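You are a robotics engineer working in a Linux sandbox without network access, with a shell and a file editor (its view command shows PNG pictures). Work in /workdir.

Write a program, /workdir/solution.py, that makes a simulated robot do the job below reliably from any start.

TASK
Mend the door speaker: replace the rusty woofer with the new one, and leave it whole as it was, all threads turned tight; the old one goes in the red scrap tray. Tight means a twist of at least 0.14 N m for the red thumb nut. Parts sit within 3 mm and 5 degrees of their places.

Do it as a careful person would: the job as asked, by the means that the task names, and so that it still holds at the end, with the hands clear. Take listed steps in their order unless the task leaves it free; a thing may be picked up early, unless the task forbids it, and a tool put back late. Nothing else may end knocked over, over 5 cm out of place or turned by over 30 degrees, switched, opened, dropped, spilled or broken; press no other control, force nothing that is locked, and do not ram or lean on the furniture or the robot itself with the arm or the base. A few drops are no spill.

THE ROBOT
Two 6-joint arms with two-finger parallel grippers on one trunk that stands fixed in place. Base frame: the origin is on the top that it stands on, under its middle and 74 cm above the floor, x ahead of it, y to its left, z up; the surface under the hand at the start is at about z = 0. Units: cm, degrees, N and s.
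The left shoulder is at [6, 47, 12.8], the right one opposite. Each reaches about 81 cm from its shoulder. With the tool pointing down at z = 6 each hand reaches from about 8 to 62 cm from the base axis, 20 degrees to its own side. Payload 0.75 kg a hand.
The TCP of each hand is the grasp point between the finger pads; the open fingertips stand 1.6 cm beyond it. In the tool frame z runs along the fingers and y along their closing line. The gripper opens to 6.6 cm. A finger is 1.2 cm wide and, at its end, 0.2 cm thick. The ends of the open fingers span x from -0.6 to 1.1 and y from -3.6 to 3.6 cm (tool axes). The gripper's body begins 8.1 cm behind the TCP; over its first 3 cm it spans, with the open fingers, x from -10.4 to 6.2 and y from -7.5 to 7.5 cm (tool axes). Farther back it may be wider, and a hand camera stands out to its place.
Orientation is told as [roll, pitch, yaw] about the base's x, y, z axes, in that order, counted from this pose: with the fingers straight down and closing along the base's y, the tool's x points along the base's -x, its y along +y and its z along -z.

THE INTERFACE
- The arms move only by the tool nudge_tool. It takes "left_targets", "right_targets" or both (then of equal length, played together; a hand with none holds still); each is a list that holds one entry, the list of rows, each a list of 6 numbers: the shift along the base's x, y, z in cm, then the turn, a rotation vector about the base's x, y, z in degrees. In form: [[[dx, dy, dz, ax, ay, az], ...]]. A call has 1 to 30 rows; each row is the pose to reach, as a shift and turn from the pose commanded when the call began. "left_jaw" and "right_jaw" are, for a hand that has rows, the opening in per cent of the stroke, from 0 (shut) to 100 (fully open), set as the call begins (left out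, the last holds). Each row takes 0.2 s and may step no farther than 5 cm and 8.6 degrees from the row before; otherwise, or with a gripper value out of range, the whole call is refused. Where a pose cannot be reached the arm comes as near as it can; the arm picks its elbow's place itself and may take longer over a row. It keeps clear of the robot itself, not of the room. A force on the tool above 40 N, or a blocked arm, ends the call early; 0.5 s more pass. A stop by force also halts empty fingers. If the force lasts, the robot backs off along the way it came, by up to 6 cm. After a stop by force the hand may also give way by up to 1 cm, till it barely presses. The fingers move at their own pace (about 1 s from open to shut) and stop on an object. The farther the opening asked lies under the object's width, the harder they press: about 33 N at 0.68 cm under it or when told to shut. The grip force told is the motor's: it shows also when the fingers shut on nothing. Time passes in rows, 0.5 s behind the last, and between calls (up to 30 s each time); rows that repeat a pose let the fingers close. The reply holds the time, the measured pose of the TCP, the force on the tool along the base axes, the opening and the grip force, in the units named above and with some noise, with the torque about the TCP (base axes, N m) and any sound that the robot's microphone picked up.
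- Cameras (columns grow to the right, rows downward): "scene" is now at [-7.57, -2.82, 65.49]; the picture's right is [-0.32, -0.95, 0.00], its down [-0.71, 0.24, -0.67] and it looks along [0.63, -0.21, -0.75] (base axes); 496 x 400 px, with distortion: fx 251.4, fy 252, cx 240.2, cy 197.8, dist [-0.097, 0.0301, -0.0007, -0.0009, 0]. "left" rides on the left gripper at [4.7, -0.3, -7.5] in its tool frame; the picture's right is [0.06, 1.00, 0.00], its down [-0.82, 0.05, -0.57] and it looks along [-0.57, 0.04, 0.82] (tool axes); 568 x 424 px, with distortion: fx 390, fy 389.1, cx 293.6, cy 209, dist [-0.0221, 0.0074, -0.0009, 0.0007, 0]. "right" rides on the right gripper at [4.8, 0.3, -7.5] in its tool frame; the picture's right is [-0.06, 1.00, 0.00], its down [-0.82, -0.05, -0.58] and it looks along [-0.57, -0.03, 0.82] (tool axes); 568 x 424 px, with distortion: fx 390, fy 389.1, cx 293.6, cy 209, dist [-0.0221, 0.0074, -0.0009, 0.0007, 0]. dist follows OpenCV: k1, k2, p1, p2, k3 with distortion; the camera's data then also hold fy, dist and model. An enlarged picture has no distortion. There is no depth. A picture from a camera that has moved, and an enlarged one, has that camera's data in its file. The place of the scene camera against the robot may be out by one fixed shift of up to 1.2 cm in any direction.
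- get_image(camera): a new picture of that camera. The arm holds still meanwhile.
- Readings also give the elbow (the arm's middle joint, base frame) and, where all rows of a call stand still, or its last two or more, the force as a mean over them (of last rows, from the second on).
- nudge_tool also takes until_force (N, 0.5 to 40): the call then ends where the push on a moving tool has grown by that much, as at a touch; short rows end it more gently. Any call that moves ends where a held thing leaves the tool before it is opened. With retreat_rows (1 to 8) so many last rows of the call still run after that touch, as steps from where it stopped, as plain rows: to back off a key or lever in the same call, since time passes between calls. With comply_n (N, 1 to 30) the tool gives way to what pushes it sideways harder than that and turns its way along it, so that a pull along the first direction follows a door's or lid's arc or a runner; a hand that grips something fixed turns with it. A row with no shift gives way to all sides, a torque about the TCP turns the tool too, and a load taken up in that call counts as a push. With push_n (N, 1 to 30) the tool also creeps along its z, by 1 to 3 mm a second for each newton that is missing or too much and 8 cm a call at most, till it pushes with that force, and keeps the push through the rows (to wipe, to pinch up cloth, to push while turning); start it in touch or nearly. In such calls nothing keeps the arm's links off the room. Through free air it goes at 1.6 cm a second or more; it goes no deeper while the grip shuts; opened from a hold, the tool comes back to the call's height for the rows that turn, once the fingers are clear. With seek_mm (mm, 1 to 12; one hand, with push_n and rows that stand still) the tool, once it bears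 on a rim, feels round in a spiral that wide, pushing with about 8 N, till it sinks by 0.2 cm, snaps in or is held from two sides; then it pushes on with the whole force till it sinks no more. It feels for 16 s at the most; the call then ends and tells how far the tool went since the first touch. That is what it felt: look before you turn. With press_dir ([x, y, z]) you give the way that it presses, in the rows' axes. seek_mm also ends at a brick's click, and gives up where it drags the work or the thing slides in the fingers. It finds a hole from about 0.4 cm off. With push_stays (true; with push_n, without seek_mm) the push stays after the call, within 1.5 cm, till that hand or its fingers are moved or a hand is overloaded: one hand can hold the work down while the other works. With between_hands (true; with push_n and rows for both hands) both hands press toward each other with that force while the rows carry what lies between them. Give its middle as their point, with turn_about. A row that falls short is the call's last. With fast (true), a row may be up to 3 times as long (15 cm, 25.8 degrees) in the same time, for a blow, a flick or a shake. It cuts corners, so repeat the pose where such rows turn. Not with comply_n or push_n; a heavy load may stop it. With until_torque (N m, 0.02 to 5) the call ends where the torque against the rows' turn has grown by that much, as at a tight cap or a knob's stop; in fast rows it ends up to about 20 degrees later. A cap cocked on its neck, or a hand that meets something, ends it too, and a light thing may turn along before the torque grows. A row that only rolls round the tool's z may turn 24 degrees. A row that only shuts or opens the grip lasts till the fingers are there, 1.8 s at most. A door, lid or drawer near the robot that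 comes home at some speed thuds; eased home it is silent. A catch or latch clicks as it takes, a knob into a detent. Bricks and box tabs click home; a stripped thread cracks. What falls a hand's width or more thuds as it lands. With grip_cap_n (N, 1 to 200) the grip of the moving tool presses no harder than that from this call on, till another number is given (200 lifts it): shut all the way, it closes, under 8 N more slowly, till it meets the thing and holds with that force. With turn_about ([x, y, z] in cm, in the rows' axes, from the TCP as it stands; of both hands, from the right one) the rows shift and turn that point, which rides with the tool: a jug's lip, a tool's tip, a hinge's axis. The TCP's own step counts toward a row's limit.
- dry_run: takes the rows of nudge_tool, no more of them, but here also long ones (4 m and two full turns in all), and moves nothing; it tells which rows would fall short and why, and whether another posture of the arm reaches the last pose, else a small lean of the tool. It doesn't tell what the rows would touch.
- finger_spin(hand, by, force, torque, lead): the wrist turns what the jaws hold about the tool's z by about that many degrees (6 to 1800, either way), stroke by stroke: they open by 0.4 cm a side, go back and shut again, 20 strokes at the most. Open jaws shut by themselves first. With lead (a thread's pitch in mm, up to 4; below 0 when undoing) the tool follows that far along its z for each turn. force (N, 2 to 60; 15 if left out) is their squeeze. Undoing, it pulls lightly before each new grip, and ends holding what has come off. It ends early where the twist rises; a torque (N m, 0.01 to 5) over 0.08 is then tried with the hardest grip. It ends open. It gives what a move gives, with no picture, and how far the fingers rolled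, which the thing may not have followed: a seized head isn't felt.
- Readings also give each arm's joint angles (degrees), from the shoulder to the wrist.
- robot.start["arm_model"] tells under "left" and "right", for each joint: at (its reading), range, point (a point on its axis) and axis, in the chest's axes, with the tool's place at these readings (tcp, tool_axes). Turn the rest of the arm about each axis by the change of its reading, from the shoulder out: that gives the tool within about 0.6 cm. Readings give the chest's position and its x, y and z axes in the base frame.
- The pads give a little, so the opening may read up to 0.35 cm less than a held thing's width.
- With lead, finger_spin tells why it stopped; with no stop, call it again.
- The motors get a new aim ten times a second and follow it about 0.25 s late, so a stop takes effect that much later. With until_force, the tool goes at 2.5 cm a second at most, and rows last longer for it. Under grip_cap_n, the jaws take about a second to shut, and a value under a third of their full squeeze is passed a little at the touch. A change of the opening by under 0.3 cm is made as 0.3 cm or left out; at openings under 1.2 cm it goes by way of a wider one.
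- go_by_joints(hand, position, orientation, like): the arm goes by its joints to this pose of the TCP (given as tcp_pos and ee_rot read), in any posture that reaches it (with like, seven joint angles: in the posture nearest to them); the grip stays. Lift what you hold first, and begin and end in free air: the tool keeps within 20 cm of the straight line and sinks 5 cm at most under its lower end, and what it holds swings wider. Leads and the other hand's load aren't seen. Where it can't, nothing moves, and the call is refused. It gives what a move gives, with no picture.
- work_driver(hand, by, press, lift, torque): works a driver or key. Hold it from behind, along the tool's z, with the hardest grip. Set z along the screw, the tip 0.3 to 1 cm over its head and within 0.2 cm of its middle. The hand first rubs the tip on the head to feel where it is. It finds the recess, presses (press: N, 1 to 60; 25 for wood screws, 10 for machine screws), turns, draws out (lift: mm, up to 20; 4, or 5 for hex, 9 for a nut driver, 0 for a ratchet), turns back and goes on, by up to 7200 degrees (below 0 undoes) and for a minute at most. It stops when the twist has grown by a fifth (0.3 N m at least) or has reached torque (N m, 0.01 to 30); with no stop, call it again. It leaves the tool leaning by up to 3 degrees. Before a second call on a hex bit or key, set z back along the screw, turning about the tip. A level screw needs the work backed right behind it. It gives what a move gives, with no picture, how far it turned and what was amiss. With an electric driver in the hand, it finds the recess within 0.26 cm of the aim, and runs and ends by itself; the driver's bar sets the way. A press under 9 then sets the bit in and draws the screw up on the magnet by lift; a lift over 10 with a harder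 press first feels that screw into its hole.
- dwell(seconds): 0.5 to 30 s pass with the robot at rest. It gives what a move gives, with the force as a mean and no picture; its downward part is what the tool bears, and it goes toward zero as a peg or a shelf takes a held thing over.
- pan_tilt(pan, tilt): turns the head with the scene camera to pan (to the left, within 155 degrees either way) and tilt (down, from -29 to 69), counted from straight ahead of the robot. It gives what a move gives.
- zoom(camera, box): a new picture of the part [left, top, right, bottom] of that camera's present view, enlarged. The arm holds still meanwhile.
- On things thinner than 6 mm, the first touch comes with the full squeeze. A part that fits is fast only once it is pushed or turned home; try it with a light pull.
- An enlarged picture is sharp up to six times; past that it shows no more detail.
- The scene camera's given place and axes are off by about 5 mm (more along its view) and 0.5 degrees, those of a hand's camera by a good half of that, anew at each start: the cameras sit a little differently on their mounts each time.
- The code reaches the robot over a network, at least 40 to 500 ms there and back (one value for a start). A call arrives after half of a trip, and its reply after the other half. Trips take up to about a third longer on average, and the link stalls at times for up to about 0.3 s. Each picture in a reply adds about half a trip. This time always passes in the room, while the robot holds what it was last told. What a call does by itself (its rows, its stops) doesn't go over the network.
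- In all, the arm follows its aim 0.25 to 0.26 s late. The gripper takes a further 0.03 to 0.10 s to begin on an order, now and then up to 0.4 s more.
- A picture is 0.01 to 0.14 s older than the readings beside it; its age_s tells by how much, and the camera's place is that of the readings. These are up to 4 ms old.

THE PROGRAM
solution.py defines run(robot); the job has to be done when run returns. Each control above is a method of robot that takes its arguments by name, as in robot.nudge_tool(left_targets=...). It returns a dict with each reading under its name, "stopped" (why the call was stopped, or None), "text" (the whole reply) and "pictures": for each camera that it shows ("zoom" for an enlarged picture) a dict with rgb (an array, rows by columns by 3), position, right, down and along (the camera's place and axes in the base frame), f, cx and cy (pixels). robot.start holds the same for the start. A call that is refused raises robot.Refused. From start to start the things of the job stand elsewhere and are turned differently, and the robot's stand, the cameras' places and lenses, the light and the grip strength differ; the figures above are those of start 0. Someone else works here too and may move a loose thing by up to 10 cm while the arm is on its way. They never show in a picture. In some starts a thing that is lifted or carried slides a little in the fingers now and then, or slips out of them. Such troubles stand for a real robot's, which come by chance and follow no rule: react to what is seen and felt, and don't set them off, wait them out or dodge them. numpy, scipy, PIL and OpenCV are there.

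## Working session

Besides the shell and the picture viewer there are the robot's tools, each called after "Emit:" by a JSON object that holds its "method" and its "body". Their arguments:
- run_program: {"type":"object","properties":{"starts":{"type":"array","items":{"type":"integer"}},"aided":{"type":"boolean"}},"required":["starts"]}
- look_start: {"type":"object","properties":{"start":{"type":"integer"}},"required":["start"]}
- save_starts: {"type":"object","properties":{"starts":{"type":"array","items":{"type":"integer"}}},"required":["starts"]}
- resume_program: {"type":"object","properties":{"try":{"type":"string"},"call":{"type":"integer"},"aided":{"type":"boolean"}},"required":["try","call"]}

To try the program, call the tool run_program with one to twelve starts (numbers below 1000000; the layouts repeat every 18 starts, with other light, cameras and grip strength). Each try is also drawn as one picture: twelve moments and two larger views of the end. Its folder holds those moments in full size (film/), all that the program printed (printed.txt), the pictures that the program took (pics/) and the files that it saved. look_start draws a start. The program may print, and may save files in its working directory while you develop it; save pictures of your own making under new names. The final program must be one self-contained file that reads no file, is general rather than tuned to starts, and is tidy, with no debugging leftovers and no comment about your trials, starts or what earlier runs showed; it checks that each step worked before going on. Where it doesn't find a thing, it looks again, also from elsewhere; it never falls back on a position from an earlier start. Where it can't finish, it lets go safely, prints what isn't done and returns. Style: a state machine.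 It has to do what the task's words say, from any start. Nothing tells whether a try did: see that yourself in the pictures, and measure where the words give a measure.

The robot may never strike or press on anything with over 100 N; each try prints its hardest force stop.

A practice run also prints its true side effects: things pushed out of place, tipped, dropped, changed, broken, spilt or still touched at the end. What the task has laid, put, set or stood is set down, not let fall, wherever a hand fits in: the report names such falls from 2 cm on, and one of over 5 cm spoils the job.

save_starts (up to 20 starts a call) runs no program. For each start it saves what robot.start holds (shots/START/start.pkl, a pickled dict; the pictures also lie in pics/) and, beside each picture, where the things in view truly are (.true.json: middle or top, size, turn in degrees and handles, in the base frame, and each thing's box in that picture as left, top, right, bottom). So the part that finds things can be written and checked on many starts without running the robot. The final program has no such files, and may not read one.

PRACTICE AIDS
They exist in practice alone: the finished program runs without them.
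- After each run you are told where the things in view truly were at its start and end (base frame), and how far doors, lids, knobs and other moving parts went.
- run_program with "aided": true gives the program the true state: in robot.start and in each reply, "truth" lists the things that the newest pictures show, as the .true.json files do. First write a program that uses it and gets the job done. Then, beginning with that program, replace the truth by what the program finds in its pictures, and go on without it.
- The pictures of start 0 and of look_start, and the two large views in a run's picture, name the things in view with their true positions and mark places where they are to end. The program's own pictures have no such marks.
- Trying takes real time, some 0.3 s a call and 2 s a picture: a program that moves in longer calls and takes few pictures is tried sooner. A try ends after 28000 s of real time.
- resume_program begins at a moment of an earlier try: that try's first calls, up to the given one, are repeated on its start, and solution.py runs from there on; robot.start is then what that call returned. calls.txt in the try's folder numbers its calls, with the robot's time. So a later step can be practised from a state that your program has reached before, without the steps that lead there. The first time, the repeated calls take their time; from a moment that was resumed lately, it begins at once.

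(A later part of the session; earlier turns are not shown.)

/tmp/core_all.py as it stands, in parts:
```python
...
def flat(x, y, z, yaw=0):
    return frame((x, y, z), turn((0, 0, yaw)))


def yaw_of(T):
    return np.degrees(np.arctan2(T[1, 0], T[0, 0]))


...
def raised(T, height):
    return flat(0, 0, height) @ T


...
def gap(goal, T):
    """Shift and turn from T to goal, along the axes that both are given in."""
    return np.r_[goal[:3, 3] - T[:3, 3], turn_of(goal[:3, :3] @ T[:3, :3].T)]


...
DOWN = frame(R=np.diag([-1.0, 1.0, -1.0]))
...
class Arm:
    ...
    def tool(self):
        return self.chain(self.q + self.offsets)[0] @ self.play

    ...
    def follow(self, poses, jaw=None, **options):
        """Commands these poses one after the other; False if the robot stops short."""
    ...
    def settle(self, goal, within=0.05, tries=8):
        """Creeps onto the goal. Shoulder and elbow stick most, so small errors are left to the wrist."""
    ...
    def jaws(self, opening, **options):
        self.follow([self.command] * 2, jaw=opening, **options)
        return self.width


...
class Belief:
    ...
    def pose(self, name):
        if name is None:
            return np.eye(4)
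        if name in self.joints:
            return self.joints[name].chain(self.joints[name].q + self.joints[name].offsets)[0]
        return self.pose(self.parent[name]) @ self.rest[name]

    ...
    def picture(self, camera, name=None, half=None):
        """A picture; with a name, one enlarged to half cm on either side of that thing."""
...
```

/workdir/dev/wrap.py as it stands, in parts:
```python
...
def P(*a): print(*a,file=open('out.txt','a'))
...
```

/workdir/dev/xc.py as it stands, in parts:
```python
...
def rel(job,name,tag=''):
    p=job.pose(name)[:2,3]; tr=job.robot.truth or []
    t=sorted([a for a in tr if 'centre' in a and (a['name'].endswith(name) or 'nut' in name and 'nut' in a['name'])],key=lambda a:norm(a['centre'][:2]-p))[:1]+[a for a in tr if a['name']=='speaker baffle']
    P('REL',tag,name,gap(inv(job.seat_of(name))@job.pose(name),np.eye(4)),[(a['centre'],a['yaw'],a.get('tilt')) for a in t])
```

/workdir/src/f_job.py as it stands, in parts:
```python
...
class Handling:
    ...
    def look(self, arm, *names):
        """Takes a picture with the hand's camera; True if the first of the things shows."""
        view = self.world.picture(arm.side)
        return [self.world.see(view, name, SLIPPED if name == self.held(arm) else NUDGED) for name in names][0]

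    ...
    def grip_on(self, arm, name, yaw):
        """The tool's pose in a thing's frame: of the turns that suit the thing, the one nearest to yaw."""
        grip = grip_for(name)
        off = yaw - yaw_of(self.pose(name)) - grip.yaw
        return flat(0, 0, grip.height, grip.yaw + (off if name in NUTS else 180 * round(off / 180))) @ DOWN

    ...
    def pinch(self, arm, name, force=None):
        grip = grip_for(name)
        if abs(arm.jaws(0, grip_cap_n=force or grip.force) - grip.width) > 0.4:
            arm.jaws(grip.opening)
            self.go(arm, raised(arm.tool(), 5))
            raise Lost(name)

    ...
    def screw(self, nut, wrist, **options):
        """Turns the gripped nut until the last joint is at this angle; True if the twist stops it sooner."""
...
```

```bash
cd /workdir; cat src/c_vision.py; cat dev/build.py dev/wrap.py dev/dbg.py dev/xc.py dev/x5.py dev/x6.py dev/x3.py dev/ed.py dev/ov.py
```

```text
# ---------------------------------------------------------------- pictures

def tone(rgb):
    level = np.log(rgb + 8.0)
    return np.stack([level.mean(-1), level[..., 0] - level[..., 1]], -1)


def likeness(change, step):
    """How well a change of tone across an edge matches the expected one; 1 is a clear edge."""
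    return (np.concatenate([change, np.abs(change)], -1) * step).sum(-1).clip(0, 1)


def hidden(parts, points):
    out = np.zeros(len(points), bool)
    for shape, T in parts:
        back = inv(T)
        local = put(back, points)
        for solid in shape:
            out |= solid.hides(back[:3, 3], local)
    return out


RANDOM = np.random.default_rng(0)
Fit = namedtuple('Fit', 'change weight pull hits seen share')


class View:
    """One picture. Parts are given to it as (shape, pose in the camera)."""

    def __init__(self, camera, picture):
        self.camera = camera
        self.rgb = picture['rgb'].astype(np.float32)
        self.soft = cv2.GaussianBlur(self.rgb, (0, 0), 0.7)
        self.size = np.array(self.rgb.shape[1::-1])
        axes = np.c_[picture['right'], picture['down'], picture['along']]
        self.told = frame(picture['position'], Rotation.from_matrix(axes).as_matrix())
        self.focal = np.array([picture['f'], picture.get('fy', picture['f'])])
        self.centre = np.array([picture['cx'], picture['cy']])
        self.distortion = picture.get('dist', np.zeros(5))

    def pixel(self, points):
        depth = np.maximum(points[..., 2], 0.1)
        x, y = points[..., 0] / depth, points[..., 1] / depth
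        k1, k2, p1, p2, _ = self.distortion
        r = np.minimum(x * x + y * y, 2.5)
        gain = 1 + k1 * r + k2 * r * r
        return self.centre + self.focal * np.stack([x * gain + 2 * p1 * x * y + p2 * (r + 2 * x * x),
                                                    y * gain + p1 * (r + 2 * y * y) + 2 * p2 * x * y], -1)

    def shows(self, points):
        uv = self.pixel(points)
        return (points[..., 2] > 2) & (uv > 3).all(-1) & (uv < self.size - 4).all(-1)

    @staticmethod
    def sample(image, uv):
        uv = uv.astype(np.float32)
        return cv2.remap(image, uv[..., 0], uv[..., 1], cv2.INTER_LINEAR, borderMode=cv2.BORDER_REPLICATE)

    def edges(self, parts, others):
        """Visible edge points of the parts, their outward normals in the picture, and their steps."""
        rows = []
        for shape, T in parts:
            S = np.vstack([solid.samples for solid in shape])
            axes = (S[:, 3:12].reshape(-1, 3) @ T[:3, :3].T).reshape(-1, 9)
            rows.append(np.c_[put(T, S[:, :3]), axes, S[:, 12:]])
        points, along, one, other, outer, inner = np.split(np.vstack(rows), [3, 6, 9, 12, 16], 1)
        sight = unit(points)
        a, b = (one * sight).sum(1, keepdims=True), (other * sight).sum(1, keepdims=True)
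        outline = (a < 0) != (b < 0)
        step = outer * outline + inner * ((a < -0.08) & (b < -0.08))
        out = np.cross(sight, along)
        out *= np.sign((out * (other + one * outline)).sum(1, keepdims=True))
        keep = np.flatnonzero(step.any(1) & self.shows(points))
        keep = keep[~hidden(parts + others, points[keep])]
        points, uv = points[keep], self.pixel(points[keep])
        normal = unit(self.pixel(points + 0.01 * along[keep]) - uv)[:, ::-1] * (1, -1)
        normal *= np.sign((normal * (self.pixel(points + 0.01 * out[keep]) - uv)).sum(1, keepdims=True))
        return points, normal, step[keep]

    def seek(self, points, normal, step, reach):
        """The likeliest edges along each normal: their offsets in pixels, and how good they are."""
        offsets = np.arange(-int(reach) - 3, int(reach) + 4.0)
        line = self.pixel(points)[:, None] + offsets[:, None] * normal[:, None]
        aside = 1.2 * normal[:, None, ::-1] * (1, -1)
        line = sum(self.sample(self.soft, line + k * aside) for k in (-1, 0, 1)) / 3
        tones = tone(line)
        good = likeness(tones[:, 5:-1] - tones[:, 1:-5], step[:, None])
        slope = norm(line[:, 3:-1] - line[:, 1:-3], axis=2)
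        a, b, c = slope[:, :-2], slope[:, 1:-1], slope[:, 2:]
        good *= (b >= a) & (b > c) & (good > 0.25)
        peak = offsets[3:-3] + np.clip(0.5 * (a - c) / np.minimum(a - 2 * b + c, -1e-6), -0.5, 0.5)
        best = np.argsort(-good * np.exp(-0.3 * (peak / reach) ** 2), axis=1)[:, :4]
        return np.take_along_axis(peak, best, 1), np.take_along_axis(good, best, 1)

    def fit(self, parts, others, cov):
        """The change of the first part's pose, with prior cov, that lays all parts on their edges."""
        lead, prior = parts[0][1], inv(cov + 1e-6 * np.eye(6))
        change, reach, last = np.zeros(6), None, 0
        while last < 2:
            pose = lead @ twist(change)
            points, normal, step = self.edges([(s, pose @ inv(lead) @ T) for s, T in parts], others)
            if len(points) < 12:
                return Fit(change, np.zeros((6, 6)), np.zeros(6), 0, len(points), 0)
            local, uv = put(inv(pose), points), self.pixel(points)
            J = np.stack([((self.pixel(put(pose @ twist(e), local)) - uv) * normal).sum(1)
                          for e in 1e-3 * np.eye(6)], 1) / 1e-3
            reach = np.clip(reach / 2.4 if reach else 3 * np.sqrt((J @ cov * J).sum(1).mean()), 3, 70)
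            last += reach == 3
            offsets, good = self.seek(points, normal, step, reach)
            more = hunt(J, offsets, good, change, prior, reach) if reach > 5 else np.zeros(6)
            for scale in (2.5, 1.8, 1.3, 1.0, 0.8, 0.7):
                miss = (J @ more)[:, None] - offsets
                trust = 0.3 * good / (1 + (miss / scale) ** 2) ** 2
                miss, trust = miss[np.arange(len(J)), trust.argmax(1)], trust.max(1)
                weight = J.T @ (J * trust[:, None])
                pull = weight @ (change + more) - J.T @ (trust * miss)
                more = solve(weight + prior, pull) - change
            change = change + more
        hits = int(((np.abs(miss) < 1.2) & (trust > 0)).sum())
        return Fit(change, weight, pull, hits, len(J), hits / len(J))

    def sweep(self, parts, others, shifts, spacing):
        """How much of the parts' outline shows, blurred, under each of the shifts."""
        points, normal, step = (a[::len(a) // 90 + 1] for a in self.edges(parts, []))
        if len(points) < 12:
            return np.zeros(len(shifts))
        blur = max(0.8, 0.35 * spacing * self.focal[0] / points[:, 2].mean())
        tones = tone(cv2.GaussianBlur(self.rgb, (0, 0), blur))
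        moved = points + shifts[:, None]
        uv = self.pixel(moved)
        change = self.sample(tones, uv + 1.8 * blur * normal) - self.sample(tones, uv - 1.8 * blur * normal)
        shown = self.shows(moved)
        return (likeness(change, step) * shown).sum(1) / np.maximum(shown.sum(1), 0.7 * len(points))


def hunt(J, offsets, good, change, prior, reach):
    """Random search, narrowing by steps, for the further change that lays most points on an edge."""
    some = RANDOM.permutation(len(J))[:250]
    J, offsets, good = (a[some].astype(np.float32) for a in (J, offsets, good))
    cov, centre = inv(prior + J.T @ J / len(J) / (reach / 2) ** 2), np.zeros(6)
    for width in np.geomspace(max(2, reach / 6), 1.3, 12, dtype=np.float32):
        tries = centre + RANDOM.standard_normal((300, 6)) @ np.linalg.cholesky(cov).T
        tries[0] = centre
        miss = (tries.astype(np.float32) @ J.T)[:, None] - offsets.T
        score = (good.T / (1 + (miss / width) ** 2)).max(1).mean(1)
        score -= 0.002 * ((tries + change) @ prior * (tries + change)).sum(1)
        top = tries[np.argsort(-score)[:25]]
        cov, centre = 0.3 * cov + 0.7 * (top - centre).T @ (top - centre) / 25, top[:12].mean(0)
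    return centre
#!/usr/bin/env python3
# build.py [experiment.py [snapshot glob]] -> solution.py
import sys,glob,base64,zlib
s=''.join(open(f).read() for f in sorted(glob.glob('/workdir/src/*.py')))
if len(sys.argv)>1:
    snap=''
    if len(sys.argv)>2:
        f=sorted(glob.glob('/workdir/runs/'+sys.argv[2]))[0]; print(f); snap=base64.b64encode(zlib.compress(open(f,'rb').read())).decode()
    s+=open('/workdir/dev/dbg.py').read()+open('/workdir/dev/wrap.py').read()+f'SNAP={snap!r}\n'+open(sys.argv[1]).read()
compile(s,'s','exec'); open('/workdir/solution.py','w').write(s)

# ================= development wrapper =================
import pickle, base64, zlib, time, traceback, os
def P(*a): print(*a,file=open('out.txt','a'))
class Tap:
    def __init__(s,robot,n=0): s.r=robot; s.start=robot.start; s.Refused=robot.Refused; s.n=n; s.log=[]; s.truth=None; s.t=robot.start.get('time_s')
    def __getattr__(s,name):
        def f(**k):
            try: r=getattr(s.r,name)(**k)
            except Exception as e: P('REFUSED',name,e); raise
            s.n+=1; s.t=r.get('time_s',s.t); s.log.append((s.n,name,k,{a:b for a,b in r.items() if a!='pictures'}))
            if r.get('truth'): s.truth=r['truth']
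            if name not in('get_image','zoom'):
                h=k.get('hand') or ('left' if 'left_targets' in k else 'right'); rows=k.get(h+'_targets')
                o={a:b for a,b in k.items() if 'targets' not in a}
                if rows: o={'rows':len(rows[0]),'to':np.round(rows[0][-1],2).tolist(),**o}
                P(f' {s.n} t{s.t} {name[:6]} {h[0]}',o,'p',r[h+'_tcp_pos'],r[h+'_ee_rot'],'F',r[h+'_wrist_force'],'Tz',r[h+'_wrist_torque'][2],'w',r[h+'_grip_width'],r[h+'_finger_force'],r['stopped'] or '')
                extra=[l for l in r['text'].split('\n') if l and not l.startswith(('left_','right_','time_s','chest','head pan'))]
                extra=[l for l in extra if 'joints allow' not in l and not l.startswith('truth')]
                if extra: P('     >',' | '.join(extra)[:700])
            return r
        return f
VIEWS=[]; TAP=[None]
_see=Belief.see; _fit=View.fit; _pic=Belief.picture; FITS=[]
def fit_(s,*a): f=_fit(s,*a); FITS.append(f); return f
def flush(b):
    if VIEWS and VIEWS[-1]['im'] is not None:
        v=VIEWS[-1]; os.makedirs('ov',exist_ok=True); cv2.imwrite(f"ov/{v['n']:03d}_{v['cam']}.jpg",v['im'][...,::-1],[1,88]); v['im']=None
def pic_(s,camera,*a,**k):
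    flush(s); v=_pic(s,camera,*a,**k)
    VIEWS.append(dict(n=TAP[0].n,cam=camera,png=cv2.imencode('.png',v.rgb.astype(np.uint8))[1],told=v.told,aim=v.aim,focal=v.focal,centre=v.centre,dist=v.distortion,seen=[],
        arms={h:(a.q.copy(),a.read.copy(),a.width) for h,a in s.arms.items()},truth=TAP[0].truth,
        im=cv2.resize(v.rgb.astype(np.uint8),None,fx=1.5,fy=1.5,interpolation=cv2.INTER_CUBIC)))
    return v
def see_(s,view,name,*a,**k):
    del FITS[:]; ok=_see(s,view,name,*a,**k); T=s.pose(name); v=VIEWS[-1]
    mine,others=s.parts(view,name)
    if v['im'] is not None: mark(v['im'],view,*view.edges(mine,others),1.5)
    v['seen'].append((name,ok,{n:inv(s.pose(view.camera)@view.aim)@s.pose(n) for n in s.known()+[a.hand for a in s.arms.values()]},s.family(name) if name in SHAPES else []))
    rel=s.rest[name]; rel=gap(rel,DOWN) if s.parent[name] and 'hand' in s.parent[name] else gap(rel,np.eye(4))
    P(f'   see {TAP[0].n} {view.camera} {name}: {"ok" if ok else "NO"}',' '.join(f'{f.hits}/{f.seen} d{f.change}' for f in FITS),'->',s.parent[name] or '',rel)
    return ok
DRIVES=[]; _drive=Arm.drive
def drive_(s,change,*a,**k):
    q,lead=s.q.copy(),0; goal=s.chain(q+change)[0]; ok=_drive(s,change,*a,**k)
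    DRIVES.append((TAP[0].n,s.side,q,change,lead,s.q.copy(),0,k)); P('       miss',gap(s.chain(s.q)[0],goal),'dq',change,'e',s.q-q-change); return ok
Arm.drive=drive_
View.fit=fit_; Belief.see=see_; Belief.picture=pic_
def snap(job,tag):
    t=job.robot; objs=[job,job.left,job.right,job.world]; p=job.__dict__.pop('pose')
    for o in objs: o.robot=None
    d=[{k:v for k,v in o.__dict__.items() if k not in('left','right','world','arms','joints','reply')} for o in objs]
    os.makedirs('snap',exist_ok=True); pickle.dump((t.n,tag,d),open(f'snap/{t.n:03d}_{tag}.pkl','wb'))
    for o in objs: o.robot=t
    job.pose=p; P(f'=== {tag} call {t.n} t {t.t} offsets',job.right.offsets,job.left.offsets)
def restore(tap):
    n,tag,d=pickle.loads(zlib.decompress(base64.b64decode(SNAP))); tap.n=n
    objs=[object.__new__(c) for c in (Job,Arm,Arm,Belief)]
    for o,e in zip(objs,d): o.__dict__.update(e); o.robot=tap
    job,job.left,job.right,job.world=objs; w=job.world
    w.arms={'left':job.left,'right':job.right}; w.joints={h+' joints':a for h,a in w.arms.items()}; job.pose=w.pose
    for a in w.arms.values():
        if not hasattr(a,'command'): a.rebase(); a.command=a.chain(a.q+a.lead)[0]
    return job,tag
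def run(robot):
    tap=TAP[0]=Tap(robot); t0=time.time(); job=None
    try:
        job,state=restore(tap) if SNAP else (Job(tap),'survey')
        experiment(job,state)
    except Exception: P(traceback.format_exc()); print(traceback.format_exc()[-600:])
    finally:
        if job: flush(job.world); snap(job,'end')
        pickle.dump(tap.log,open('log.pkl','wb')); pickle.dump(DRIVES,open('drives.pkl','wb')); pickle.dump(VIEWS,open('views.pkl','wb')); P('real',time.time()-t0,'cpu',time.process_time())
def states(job,state,until=None):
    while state and state!=until:
        snap(job,state); state=getattr(job,state.replace(' ','_'))()
    return state
def tell(job,tag):
    t={a['name']:a for a in job.robot.truth or []}
    P('TRUTH',tag,[(n[-12:],a['centre'],a['yaw'],a.get('tilt')) for n,a in t.items() if 'centre' in a and 'yaw' in a and 'board' not in n and 'leaf' not in n and 'shorts' not in n])
# appended to the core in development: drawing
def overlay(view,mine,others,scale=1.5):
    pts,n,st=view.edges(mine,others)
    im=cv2.resize(view.rgb.astype(np.uint8),None,fx=scale,fy=scale,interpolation=cv2.INTER_CUBIC)
    return mark(im,view,pts,n,st,scale)
def mark(im,view,pts,n,st,scale):
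    if len(pts):
        off,good=view.seek(pts,n,st,3); ok=((good>0)&(abs(off)<1.2)).any(1)
        for p,o in zip(view.pixel(pts),ok): cv2.circle(im,tuple(np.round(((p+0.5)*scale-0.5)*16).astype(int)),12,(0,255,0) if o else (0,200,255),-1,cv2.LINE_AA,4)
    return im
def overlay_all(b,view,names,scale=1.5):
    im=cv2.resize(view.rgb.astype(np.uint8),None,fx=scale,fy=scale,interpolation=cv2.INTER_CUBIC)
    for n in names: mark(im,view,*view.edges(*b.parts(view,n)),scale)
    return im
def sheet(ims,cols,w=760,path='/tmp/m.png'):
    from PIL import Image
    h=int(w*424/568); ims=[cv2.resize(i,(w,h),interpolation=cv2.INTER_AREA) for i in ims]
    ims+=[ims[0]*0]*(-len(ims)%cols)
    Image.fromarray(np.vstack([np.hstack(ims[i:i+cols]) for i in range(0,len(ims),cols)])).save(path)
np.set_printoptions(precision=2,suppress=True,linewidth=200)
_g=Handling.gained
def gained(s,*a):
    g=_g(s,*a); P('GAINED',round(g,2)); return g
Handling.gained=gained
def rel(job,name,tag=''):
    p=job.pose(name)[:2,3]; tr=job.robot.truth or []
    t=sorted([a for a in tr if 'centre' in a and (a['name'].endswith(name) or 'nut' in name and 'nut' in a['name'])],key=lambda a:norm(a['centre'][:2]-p))[:1]+[a for a in tr if a['name']=='speaker baffle']
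    P('REL',tag,name,gap(inv(job.seat_of(name))@job.pose(name),np.eye(4)),[(a['centre'],a['yaw'],a.get('tilt')) for a in t])
_g=Handling.gained
def gained(s,*a):
    g=_g(s,*a); P('GAINED',round(g,2)); return g
Handling.gained=gained
def rel(job,name,tag=''):
    t=[(a['centre'],a['yaw'],a.get('tilt')) for a in job.robot.truth if a['name'] in(name,'speaker baffle') or 'nut' in name and 'nut' in a['name']]
    P('REL',tag,name,gap(inv(job.seat_of(name))@job.pose(name),np.eye(4)),t)
def experiment(job,state):
    states(job,state,'seat'); snap(job,'seat'); r=job.right; name='new woofer'
    job.reach_for(r,name,job.grip_on(r,name,0),'board'); job.grasp(r,name)
    job.go(r,raised(r.tool(),1.2),speed=5); job.look(r,name)
    job.hop(r,job.over(name,2.4),speed=8); snap(job,'over')
    for h in (1.9,1.6):
        job.look(r,name,'baffle'); rel(job,name); r.settle(job.over(name,h),0.05); rel(job,name)
    job.look(r,name,'baffle'); rel(job,name)
    for h in (1.2,0.8,0.3,-0.15):
        r.move(job.over(name,h),speed=1.5); job.look(r,name,'baffle'); rel(job,name,h)
        if job.height(name)>h+0.5: return
    job.release(r,job.seat_of(name),'baffle'); job.look(r,'baffle',name); rel(job,name); snap(job,'nuts')
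_g=Handling.gained
def gained(s,*a):
    g=_g(s,*a); P('GAINED',round(g,2)); return g
Handling.gained=gained
def rel(job,name,tag=''):
    p=job.pose(name)[:2,3]; tr=job.robot.truth or []
    t=sorted([a for a in tr if 'centre' in a and (a['name'].endswith(name) or 'nut' in name and 'nut' in a['name'])],key=lambda a:norm(a['centre'][:2]-p))[:1]+[a for a in tr if a['name']=='speaker baffle']
    P('REL',tag,name,gap(inv(job.seat_of(name))@job.pose(name),np.eye(4)),[(a['centre'],a['yaw'],a.get('tilt')) for a in t])
def experiment(job,state):
    r=job.right; w=job.world; nut='right nut'
    job.reach_for(r,nut,job.wound(nut,-150),'baffle'); job.grasp(r,nut)
    job.go(r,raised(r.tool(),2.0),speed=4); job.look(r,nut,'baffle'); rel(job,nut)
    job.go(r,job.over(nut,1.8),speed=5); snap(job,'over')
    for h in (1.35,):
        job.look(r,nut,'baffle'); rel(job,nut); r.settle(job.over(nut,h),0.05); rel(job,nut)
    job.look(r,nut,'baffle'); rel(job,nut)
    for h in (0.9,0.3):
        r.move(job.over(nut,h),speed=1.5); job.look(r,nut,'baffle'); rel(job,nut,h)
        if job.height(nut)>h+0.5: return
    w.place(nut,'baffle',raised(SEATS[nut],THREAD),FIRM); snap(job,'on')
    for i in range(10):
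        hit=job.screw(nut,WRIST,until_torque=0.1); job.look(r,'baffle'); rel(job,nut,f'stroke {i} q6 {r.q[5]:.0f} Tz {r.torque}')
        if hit: break
        job.wind_back(nut,-WRIST); job.pinch(r,nut,10); snap(job,f'grip{i}')
    snap(job,'hit')
    job.wind_back(nut,-100); job.pinch(r,nut,20); snap(job,'final')
    for i in range(30):
        r.follow([r.command@flat(0,0,0,3)]*3); w.picture('right') if i%3==2 else 0
        rel(job,nut,f'q6 {r.q[5]:.1f} Tz {r.torque} w {r.width} {r.squeeze}')
        if 'heard' in r.reply['text']: break

def experiment(job,state):
    states(job,state,'undo'); snap(job,'undo'); w=job.world; r=job.right
    for yaw,h in ((0,14),(-90,12),(90,12),(0,8)):
        job.hop(r,job.vantage(r,put(job.pose('baffle'),(0,0,5)),yaw,h),jaw=6.6); job.look(r,'baffle'); tell(job,yaw)
def sub(p,*pairs):
    p='/workdir/src/'+[f for f in sorted(__import__('os').listdir('/workdir/src')) if f.startswith(p)][0]; s=open(p).read()
    for a,b in zip(pairs[::2],pairs[1::2]):
        if '…' in a:
            x,y=a.split('…'); i=s.index(x); j=s.index(y,i+len(x)); s=s[:i]+b+s[j:]
        else:
            assert s.count(a)==1,(p,a,s.count(a)); s=s.replace(a,b)
    open(p,'w').write(s)
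#!/usr/bin/env python3
# ov.py RUNGLOB cols width ids... -> /tmp/m.png   (ids: n, a-b)
import sys,glob,numpy as np,cv2
cols,w=int(sys.argv[2]),int(sys.argv[3]); ims=[]
for run in sorted(glob.glob('/workdir/runs/'+sys.argv[1])):
    for f in sorted(glob.glob(run+'/ov/*.jpg'),key=lambda f:int(f.split('/')[-1].split('_')[0])):
        n=int(f.split('/')[-1].split('_')[0])
        if any(int(a.split('-')[0])<=n<=int(a.split('-')[-1]) for a in sys.argv[4:]):
            im=cv2.resize(cv2.imread(f),(w,w*424//568),interpolation=cv2.INTER_AREA); cv2.putText(im,run.split('/')[-1][4:]+' '+f.split('/')[-1][:-4],(3,14),0,0.5,(0,255,255)); ims.append(im)
print(len(ims)); ims+=[ims[0]*0]*(-len(ims)%cols)
cv2.imwrite('/tmp/m.png',np.vstack([np.hstack(ims[i:i+cols]) for i in range(0,len(ims),cols)]))
```

```bash
cd /workdir; ls runs/021_start0 runs/021_start0/* | head -120; cat runs/021_start0/calls.txt | sed -n '368,392p' | cut -c1-250
```

```text
runs/021_start0/calls.txt
runs/021_start0/drives.pkl
runs/021_start0/film.png
runs/021_start0/log.pkl
runs/021_start0/out.txt
runs/021_start0/printed.txt
runs/021_start0/solution.py
runs/021_start0/views.pkl

runs/021_start0:
calls.txt
drives.pkl
film
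film.png
log.pkl
out.txt
ov
pics
printed.txt
snap
solution.py
views.pkl

runs/021_start0/film:
00_413s.png
01_436s.png
02_461s.png
03_486s.png
04_512s.png
05_540s.png
06_540s.png
07_569s.png
08_601s.png
09_634s.png
10_668s.png
11_673s.png

runs/021_start0/ov:
306_right.jpg
308_right.jpg
314_right.jpg
316_right.jpg
321_right.jpg
323_right.jpg
325_right.jpg
327_right.jpg
330_right.jpg
337_right.jpg
340_right.jpg
347_right.jpg
350_right.jpg
355_right.jpg
358_right.jpg
361_right.jpg
364_right.jpg
367_right.jpg
370_right.jpg
374_right.jpg
377_right.jpg
380_right.jpg
384_right.jpg
391_right.jpg
395_right.jpg
399_right.jpg
403_right.jpg
407_right.jpg
411_right.jpg
415_right.jpg
419_right.jpg
423_right.jpg
427_right.jpg

runs/021_start0/pics:
349_right.json
349_right.png
353_right.json
353_right.png
355_right.json
355_right.png
362_right.json
362_right.png
364_right.json
364_right.png
369_right.json
369_right.png
371_right.json
371_right.png
373_right.json
373_right.png
375_right.json
375_right.png
378_right.json
378_right.png
386_right.json
386_right.png
389_right.json
389_right.png
396_right.json
396_right.png
400_right.json
400_right.png
405_right.json
405_right.png
408_right.json
408_right.png
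411_right.json
411_right.png
414_right.json
414_right.png
418_right.json
418_right.png
421_right.json
421_right.png
425_right.json
425_right.png
428_right.json
428_right.png
431_right.json
431_right.png
435_right.json
368 602.8 s nudge_tool
369 606.6 s nudge_tool
370 606.7 s get_image
371 608.1 s nudge_tool
372 609.9 s nudge_tool
373 615.7 s nudge_tool
374 615.9 s get_image
375 617.4 s nudge_tool
376 621.2 s nudge_tool
377 621.3 s get_image
378 623.4 s nudge_tool
379 625.3 s nudge_tool
380 625.5 s get_image
381 627.3 s nudge_tool
382 628.7 s nudge_tool
383 629.9 s nudge_tool
384 630.0 s get_image
385 631.4 s nudge_tool
386 632.4 s nudge_tool
387 634.0 s nudge_tool
388 635.2 s nudge_tool
389 636.4 s nudge_tool
390 637.6 s nudge_tool
391 637.7 s get_image
392 638.9 s nudge_tool
```

```bash
cd /workdir; awk '/^ 36[5-9] |^ 37[0-9] |^ 38[0-7] /{p=1} /^ 388 /{p=0} p' runs/021_start0/out.txt | grep -v miss | sed 's/offsets.*//; s/ d\[[^]]*\]//g' | cut -c1-330; python3 dev/ov.py 021_start0 3 500 364 370 374 377 380 384
```

```text
 365 t597.4 nudge_ r {'rows': 2, 'to': [0.0, 0.0, 0.0, 0.0, 0.0, 0.0], 'grip_cap_n': 10, 'right_jaw': 0.0} p [32.87, -21.78, 7.42] [1.8, 2.8, -148.8] F [0.7, 0.5, 2.1] Tz 0.05 w 2.09 8.7 
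=== grip4 call 365 t 597.4 
 366 t601.2 nudge_ r {'rows': 16, 'to': [0.04, 0.04, 0.04, -2.29, -0.55, 29.99], 'until_torque': 0.1} p [32.85, -21.77, 7.41] [3.0, 1.4, -118.3] F [-1.9, -2.4, 0.1] Tz 0.1 w 2.09 9.0 
   see 367 right baffle: ok 94/137 95/137 ->  [ 32.79 -15.71   1.29   0.2   -0.1  -93.02]
REL stroke 5 q6 164 Tz 0.1 right nut [-0.  0.  0. -0. -0.  0.] [([32.9, -22.3, 5.9], 161.0, 0), ([33.1, -15.5, 3.5], -92.0, 0)]
 368 t602.8 nudge_ r {'rows': 2, 'to': [0.0, 0.0, 0.0, 0.0, 0.0, 0.0], 'right_jaw': 48.484848484848484} p [32.85, -21.74, 7.42] [2.9, 1.5, -118.5] F [-1.3, -0.4, -0.3] Tz 0.07 w 3.19 0.1 
 369 t606.6 nudge_ r {'rows': 16, 'to': [-0.02, 0.04, 0.09, 2.3, 0.55, -29.95]} p [32.86, -21.69, 7.5] [1.7, 2.8, -149.4] F [-1.9, -3.5, -2.4] Tz 0.04 w 3.19 0.1 
   see 370 right baffle: ok 154/233 161/234 ->  [ 32.78 -15.71   1.28   0.2   -0.09 -93.1 ]
 371 t608.1 nudge_ r {'rows': 2, 'to': [-0.31, -0.12, -0.54, -0.11, -0.02, -0.16]} p [32.76, -21.72, 7.18] [1.6, 3.1, -149.3] F [3.7, 3.1, 2.1] Tz 0.0 w 3.19 0.0 
 372 t609.9 nudge_ r {'rows': 2, 'to': [0.0, 0.0, 0.0, 0.0, 0.0, 0.0], 'grip_cap_n': 10, 'right_jaw': 0.0} p [32.84, -21.82, 7.07] [1.9, 3.2, -149.2] F [0.8, -1.4, 0.2] Tz 0.07 w 2.09 9.1 
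=== grip5 call 372 t 609.9 
 373 t615.7 nudge_ r {'rows': 16, 'to': [0.28, 0.02, 0.07, -2.28, -0.89, 30.39], 'until_torque': 0.1} p [32.83, -21.85, 7.04] [3.4, 1.7, -117.8] F [-3.3, -3.1, -1.6] Tz 0.17 w 2.14 7.8 
   see 374 right baffle: ok 103/135 103/134 ->  [ 32.79 -15.72   1.28   0.21  -0.09 -93.11]
REL stroke 6 q6 164 Tz 0.17 right nut [ 0. -0. -0.  0.  0.  0.] [([32.9, -22.3, 5.9], -45.0, 0), ([33.1, -15.5, 3.5], -92.0, 0)]
 375 t617.4 nudge_ r {'rows': 2, 'to': [0.0, 0.0, 0.0, 0.0, 0.0, 0.0], 'right_jaw': 48.484848484848484} p [32.87, -21.79, 7.05] [3.3, 1.9, -118.4] F [-2.2, -0.8, -0.8] Tz 0.02 w 3.22 0.0 
 376 t621.2 nudge_ r {'rows': 16, 'to': [0.03, 0.03, 0.07, 2.61, 0.48, -29.92]} p [32.92, -21.78, 7.1] [1.9, 3.4, -148.8] F [-1.7, -0.8, -1.4] Tz 0.06 w 3.22 0.1 
   see 377 right baffle: ok 166/230 168/230 ->  [ 32.78 -15.72   1.29   0.21  -0.06 -92.97]
 378 t623.4 nudge_ r {'rows': 2, 'to': [0.0, 0.0, 0.0, 0.0, 0.0, 0.0], 'grip_cap_n': 10, 'right_jaw': 0.0} p [32.91, -21.74, 7.12] [1.9, 3.4, -148.8] F [-0.9, -2.0, -0.2] Tz 0.06 w 2.11 8.7 
=== grip6 call 378 t 623.4 
 379 t625.3 nudge_ r {'rows': 16, 'to': [0.04, 0.05, -0.02, -2.53, -0.68, 29.97], 'until_torque': 0.1} p [33.22, -22.26, 7.14] [-3.1, 2.7, 127.1] F [1.6, 1.3, 1.0] Tz -0.05 w 0.96 0.8 stopped in row 6 (right hand): the held thing left the tool; the commanded pose is now the measured one
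     > stopped in row 6 (right hand): the held thing left the tool; the commanded pose is now the measured one
   see 380 right baffle: ok 38/162 120/171 ->  [ 32.6  -14.87   1.3    0.19  -0.09 -94.45]
REL stroke 7 q6 -82 Tz -0.05 right nut [ 0.  0.  0. -0.  0. -0.] [([32.5, -21.4, 5.9], -48.0, 0), ([32.9, -14.7, 3.5], -94.0, 0)]
=== hit call 380 t 625.3 
 381 t627.3 nudge_ r {'rows': 2, 'to': [0.0, 0.0, 0.0, 0.0, 0.0, 0.0], 'right_jaw': 48.484848484848484} p [33.24, -22.26, 7.14] [-3.1, 3.0, 127.5] F [0.3, -0.6, 1.3] Tz 0.05 w 3.2 0.0 
 382 t628.7 nudge_ r {'rows': 4, 'to': [-0.83, 1.37, -0.35, -0.08, 1.09, 0.28]} p [32.31, -20.91, 7.15] [-2.7, 2.4, 128.0] F [-5.6, -6.1, 0.5] Tz 0.08 w 3.2 0.0 
 383 t629.9 nudge_ r {'rows': 3, 'to': [0.02, -0.14, 0.41, -1.08, -0.77, 19.94]} p [32.3, -20.9, 7.15] [-1.7, 3.1, 147.8] F [4.0, 4.8, 1.6] Tz 0.0 w 3.2 0.0 
   see 384 right baffle: ok 193/294 200/295 ->  [ 32.57 -14.89   1.3    0.19  -0.09 -94.97]
 385 t631.4 nudge_ r {'rows': 2, 'to': [0.01, -0.09, -0.01, 0.03, 0.27, 0.04]} p [32.34, -20.96, 7.14] [-1.7, 3.1, 147.8] F [1.4, 3.7, 1.5] Tz -0.01 w 3.2 0.1 
 386 t632.4 nudge_ r {'rows': 2, 'to': [-0.06, 0.02, -0.0, 0.04, 0.17, 0.04]} p [32.26, -20.95, 7.13] [-1.6, 2.7, 147.8] F [-4.1, -3.6, -1.8] Tz 0.03 w 3.2 0.0 
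 387 t634.0 nudge_ r {'rows': 2, 'to': [0.0, 0.0, 0.0, 0.0, 0.0, 0.0], 'grip_cap_n': 20, 'right_jaw': 0.0} p [32.26, -20.95, 7.14] [-1.6, 2.7, 147.8] F [-2.9, -2.7, -0.2] Tz 0.04 w 2.09 17.4 
=== final call 387 t 634.0 
6
```

View /tmp/m.png

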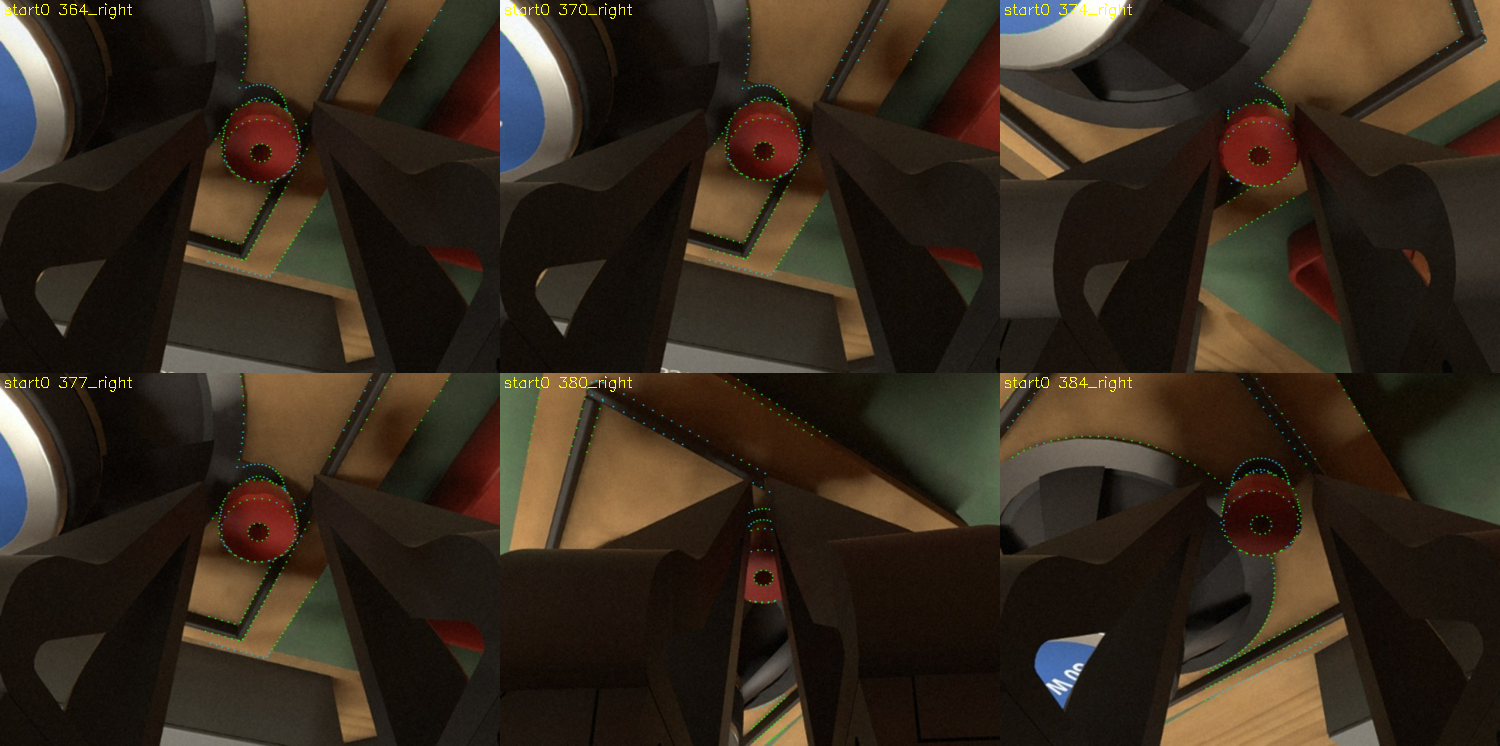

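```bash
cd /workdir; grep -E '^REL q6' runs/021_start0/out.txt | sed 's/right nut \[[^]]*\]//' | cut -c1-150
cat > /tmp/x.py <<'EOF'
def experiment(job,state):
    r=job.right; w=job.world; nut='right nut'
    r.jaws(3.2); r.settle(raised(job.pose(nut)@job.grip_on(r,nut,yaw_of(r.tool()@DOWN)),-0.25),0.05); job.look(r,'baffle')
    job.pinch(r,nut,200); job.look(r,'baffle'); rel(job,nut,'gripped'); P('TOOL',gap(inv(job.pose(nut))@r.tool(),flat(0,0,0,yaw_of(inv(job.pose(nut))@r.tool()@DOWN))@DOWN))
    job.screw(nut,-10); w.picture('right'); rel(job,nut,f'q6 {r.q[5]:.1f} Tz {r.torque} w {r.width} {r.squeeze}')
    for i in range(56):
        r.follow([r.command@flat(0,0,0,3)]*2); w.picture('right') if i%8==7 else 0
        rel(job,nut,f'q6 {r.q[5]:.1f} Tz {r.torque} w {r.width} {r.squeeze}')
        if 'heard' in r.reply['text'] or r.reply['stopped']: break
EOF
cat dev/xc.py /tmp/x.py > dev/x7.py; python3 dev/build.py dev/x7.py '021_start0/snap/372*'
```

```text
REL q6 -98.5 Tz 0.2 w 2.09 17.4  [([32.3, -21.5, 5.9], -50.0, 0), ([32.8, -14.7, 3.5], -94.0, 0)]
REL q6 -95.5 Tz 0.24 w 2.09 17.7  [([32.3, -21.5, 5.9], -51.0, 0), ([32.8, -14.7, 3.5], -94.0, 0)]
REL q6 -92.7 Tz 0.22 w 2.1 18.1  [([32.3, -21.5, 5.8], -52.0, 0), ([32.8, -14.7, 3.5], -94.0, 0)]
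REL q6 -89.6 Tz 0.19 w 2.11 18.4  [([32.3, -21.5, 5.8], -52.0, 0), ([32.8, -14.7, 3.5], -94.0, 0)]
REL q6 -86.4 Tz 0.17 w 2.11 18.0  [([32.3, -21.5, 5.8], -52.0, 0), ([32.8, -14.7, 3.5], -94.0, 0)]
REL q6 -83.4 Tz 0.11 w 2.1 18.0  [([32.3, -21.5, 5.8], -52.0, 0), ([32.8, -14.7, 3.5], -94.0, 0)]
REL q6 -80.3 Tz 0.14 w 2.09 17.8  [([32.3, -21.5, 5.8], -52.0, 0), ([32.8, -14.7, 3.5], -94.0, 0)]
REL q6 -77.2 Tz 0.1 w 2.06 19.6  [([32.3, -21.5, 5.8], -52.0, 0), ([32.8, -14.7, 3.5], -94.0, 0)]
REL q6 -74.8 Tz 0.16 w 2.05 19.3  [([32.3, -21.5, 5.8], -53.0, 0), ([32.8, -14.7, 3.5], -94.0, 0)]
REL q6 -71.4 Tz 0.17 w 2.05 19.3  [([32.3, -21.5, 5.8], -53.0, 0), ([32.8, -14.7, 3.5], -94.0, 0)]
REL q6 -69.5 Tz 0.23 w 2.06 18.9  [([32.3, -21.5, 5.8], -53.0, 0), ([32.8, -14.7, 3.5], -94.0, 0)]
REL q6 -66.5 Tz 0.26 w 2.06 19.5  [([32.3, -21.5, 5.8], -54.0, 0), ([32.8, -14.7, 3.5], -94.0, 0)]
REL q6 -63.3 Tz 0.24 w 2.06 19.8  [([32.3, -21.5, 5.8], -56.0, 0), ([32.8, -14.7, 3.5], -94.0, 0)]
REL q6 -60.2 Tz 0.23 w 2.06 20.0  [([32.3, -21.5, 5.8], -56.0, 0), ([32.8, -14.7, 3.5], -94.0, 0)]
REL q6 -56.9 Tz 0.24 w 2.08 20.2  [([32.3, -21.5, 5.8], -57.0, 0), ([32.8, -14.7, 3.5], -94.0, 0)]
REL q6 -53.5 Tz 0.15 w 2.06 19.3  [([32.3, -21.5, 5.8], -57.0, 0), ([32.8, -14.7, 3.5], -94.0, 0)]
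REL q6 -50.7 Tz 0.17 w 2.05 19.5  [([32.4, -21.5, 5.8], -57.0, 0), ([32.8, -14.7, 3.5], -94.0, 0)]
REL q6 -48.4 Tz 0.28 w 2.03 19.0  [([32.4, -21.5, 5.8], -57.0, 0), ([32.8, -14.7, 3.5], -94.0, 0)]
REL q6 -44.9 Tz 0.26 w 2.02 18.0  [([32.4, -21.5, 5.8], -57.0, 0), ([32.8, -14.7, 3.5], -94.0, 0)]
REL q6 -42.2 Tz 0.26 w 2.02 18.3  [([32.4, -21.4, 5.8], -58.0, 0), ([32.8, -14.7, 3.5], -94.0, 0)]
REL q6 -38.9 Tz 0.3 w 2.02 18.3  [([32.4, -21.4, 5.8], -58.0, 0), ([32.8, -14.7, 3.5], -94.0, 0)]
REL q6 -35.6 Tz 0.22 w 1.98 19.7  [([32.4, -21.4, 5.8], -58.0, 0), ([32.8, -14.7, 3.5], -94.0, 0)]
REL q6 -33.4 Tz 0.34 w 1.97 19.7  [([32.4, -21.4, 5.8], -60.0, 0), ([32.9, -14.6, 3.5], -94.0, 0)]
REL q6 -30.8 Tz 0.38 w 1.97 19.6  [([32.4, -21.4, 5.8], -62.0, 0), ([32.9, -14.6, 3.5], -94.0, 0)]
REL q6 -27.3 Tz 0.26 w 1.98 20.3  [([32.4, -21.4, 5.8], -65.0, 0), ([32.9, -14.6, 3.5], -94.0, 0)]
REL q6 -24.7 Tz 0.43 w 1.98 19.7  [([32.4, -21.4, 5.8], -66.0, 0), ([32.9, -14.6, 3.5], -94.0, 0)]
REL q6 -22.0 Tz 0.46 w 1.98 19.7  [([32.4, -21.4, 5.8], -69.0, 0), ([32.9, -14.6, 3.5], -94.0, 0)]
REL q6 -18.4 Tz 0.25 w 1.99 20.6  [([32.4, -21.4, 5.8], -69.0, 0), ([32.9, -14.6, 3.5], -94.0, 0)]
REL q6 -16.3 Tz 0.43 w 2.0 20.1  [([32.4, -21.4, 5.8], -69.0, 0), ([32.9, -14.6, 3.5], -94.0, 0)]
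REL q6 -13.2 Tz 0.44 w 2.0 20.5  [([32.4, -21.4, 5.8], -72.0, 0), ([32.9, -14.6, 3.5], -94.0, 0)]
/workdir/runs/021_start0/snap/372_grip5.pkl
```

Emit:
{"method": "resume_program", "body": {"try": "021_start0", "call": 372, "aided": true}}

```text
start 0: the program ran to its end; ended at 676 s after 71 calls; force stops 0; side effects: sp nut is still touched; picture: runs/022_start0/film.png
truly, at the start (base frame, cm): new woofer middle [35.9, 11.7, 3.6], turned -9.0 degrees; grey splash cover middle [33.8, -14.8, 8.1], turned -90.0 degrees; scrap top [37.8, -39.1, 1.6], turned -90.0 degrees; green work shorts middle [33.2, 33.1, 3.4], its own corners (two of the hem, then the upper outer ends) [[32.2, 28.5, 0.1], [45.1, 29.4, 0.1], [45.0, 39.8, 0.5], [30.2, 42.4, 0.2]], the middle of its top edge [40.8, 35.1, 0.1], 18% lying open; red scrap tray middle [37.8, -39.1, 2.6], turned -90.0 degrees; speaker baffle middle [33.8, -14.8, 3.5], turned -90.0 degrees; green work board middle [35.8, -14.8, 0.6], turned -90.0 degrees
truly, at the end (base frame, cm): new woofer middle [32.9, -15.8, 6.7], turned 85.0 degrees; red thumb nut middle [38.1, -9.4, 5.6], turned -11.0 degrees; red thumb nut middle [32.3, -22.6, 5.8], turned -92.0 degrees; grey splash cover middle [12.5, -23.6, 3.8], turned -90.0 degrees; rusty woofer middle [38.4, -38.5, 4.0], turned -92.0 degrees; speaker baffle middle [32.8, -15.9, 3.5], turned -95.0 degrees; green work board middle [35.8, -14.8, 0.6], turned -90.0 degrees; red scrap tray middle [37.8, -39.1, 2.6], turned -90.0 degrees; green work shorts middle [33.2, 33.1, 3.4], its own corners (two of the hem, then the upper outer ends) [[32.2, 28.5, 0.1], [45.1, 29.4, 0.1], [45.0, 39.8, 0.5], [30.2, 42.4, 0.2]], the middle of its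 top edge [40.8, 35.1, 0.1], 18% lying open; speaker leaflet middle [63.2, -11.2, 13.3], turned -90.0 degrees
```

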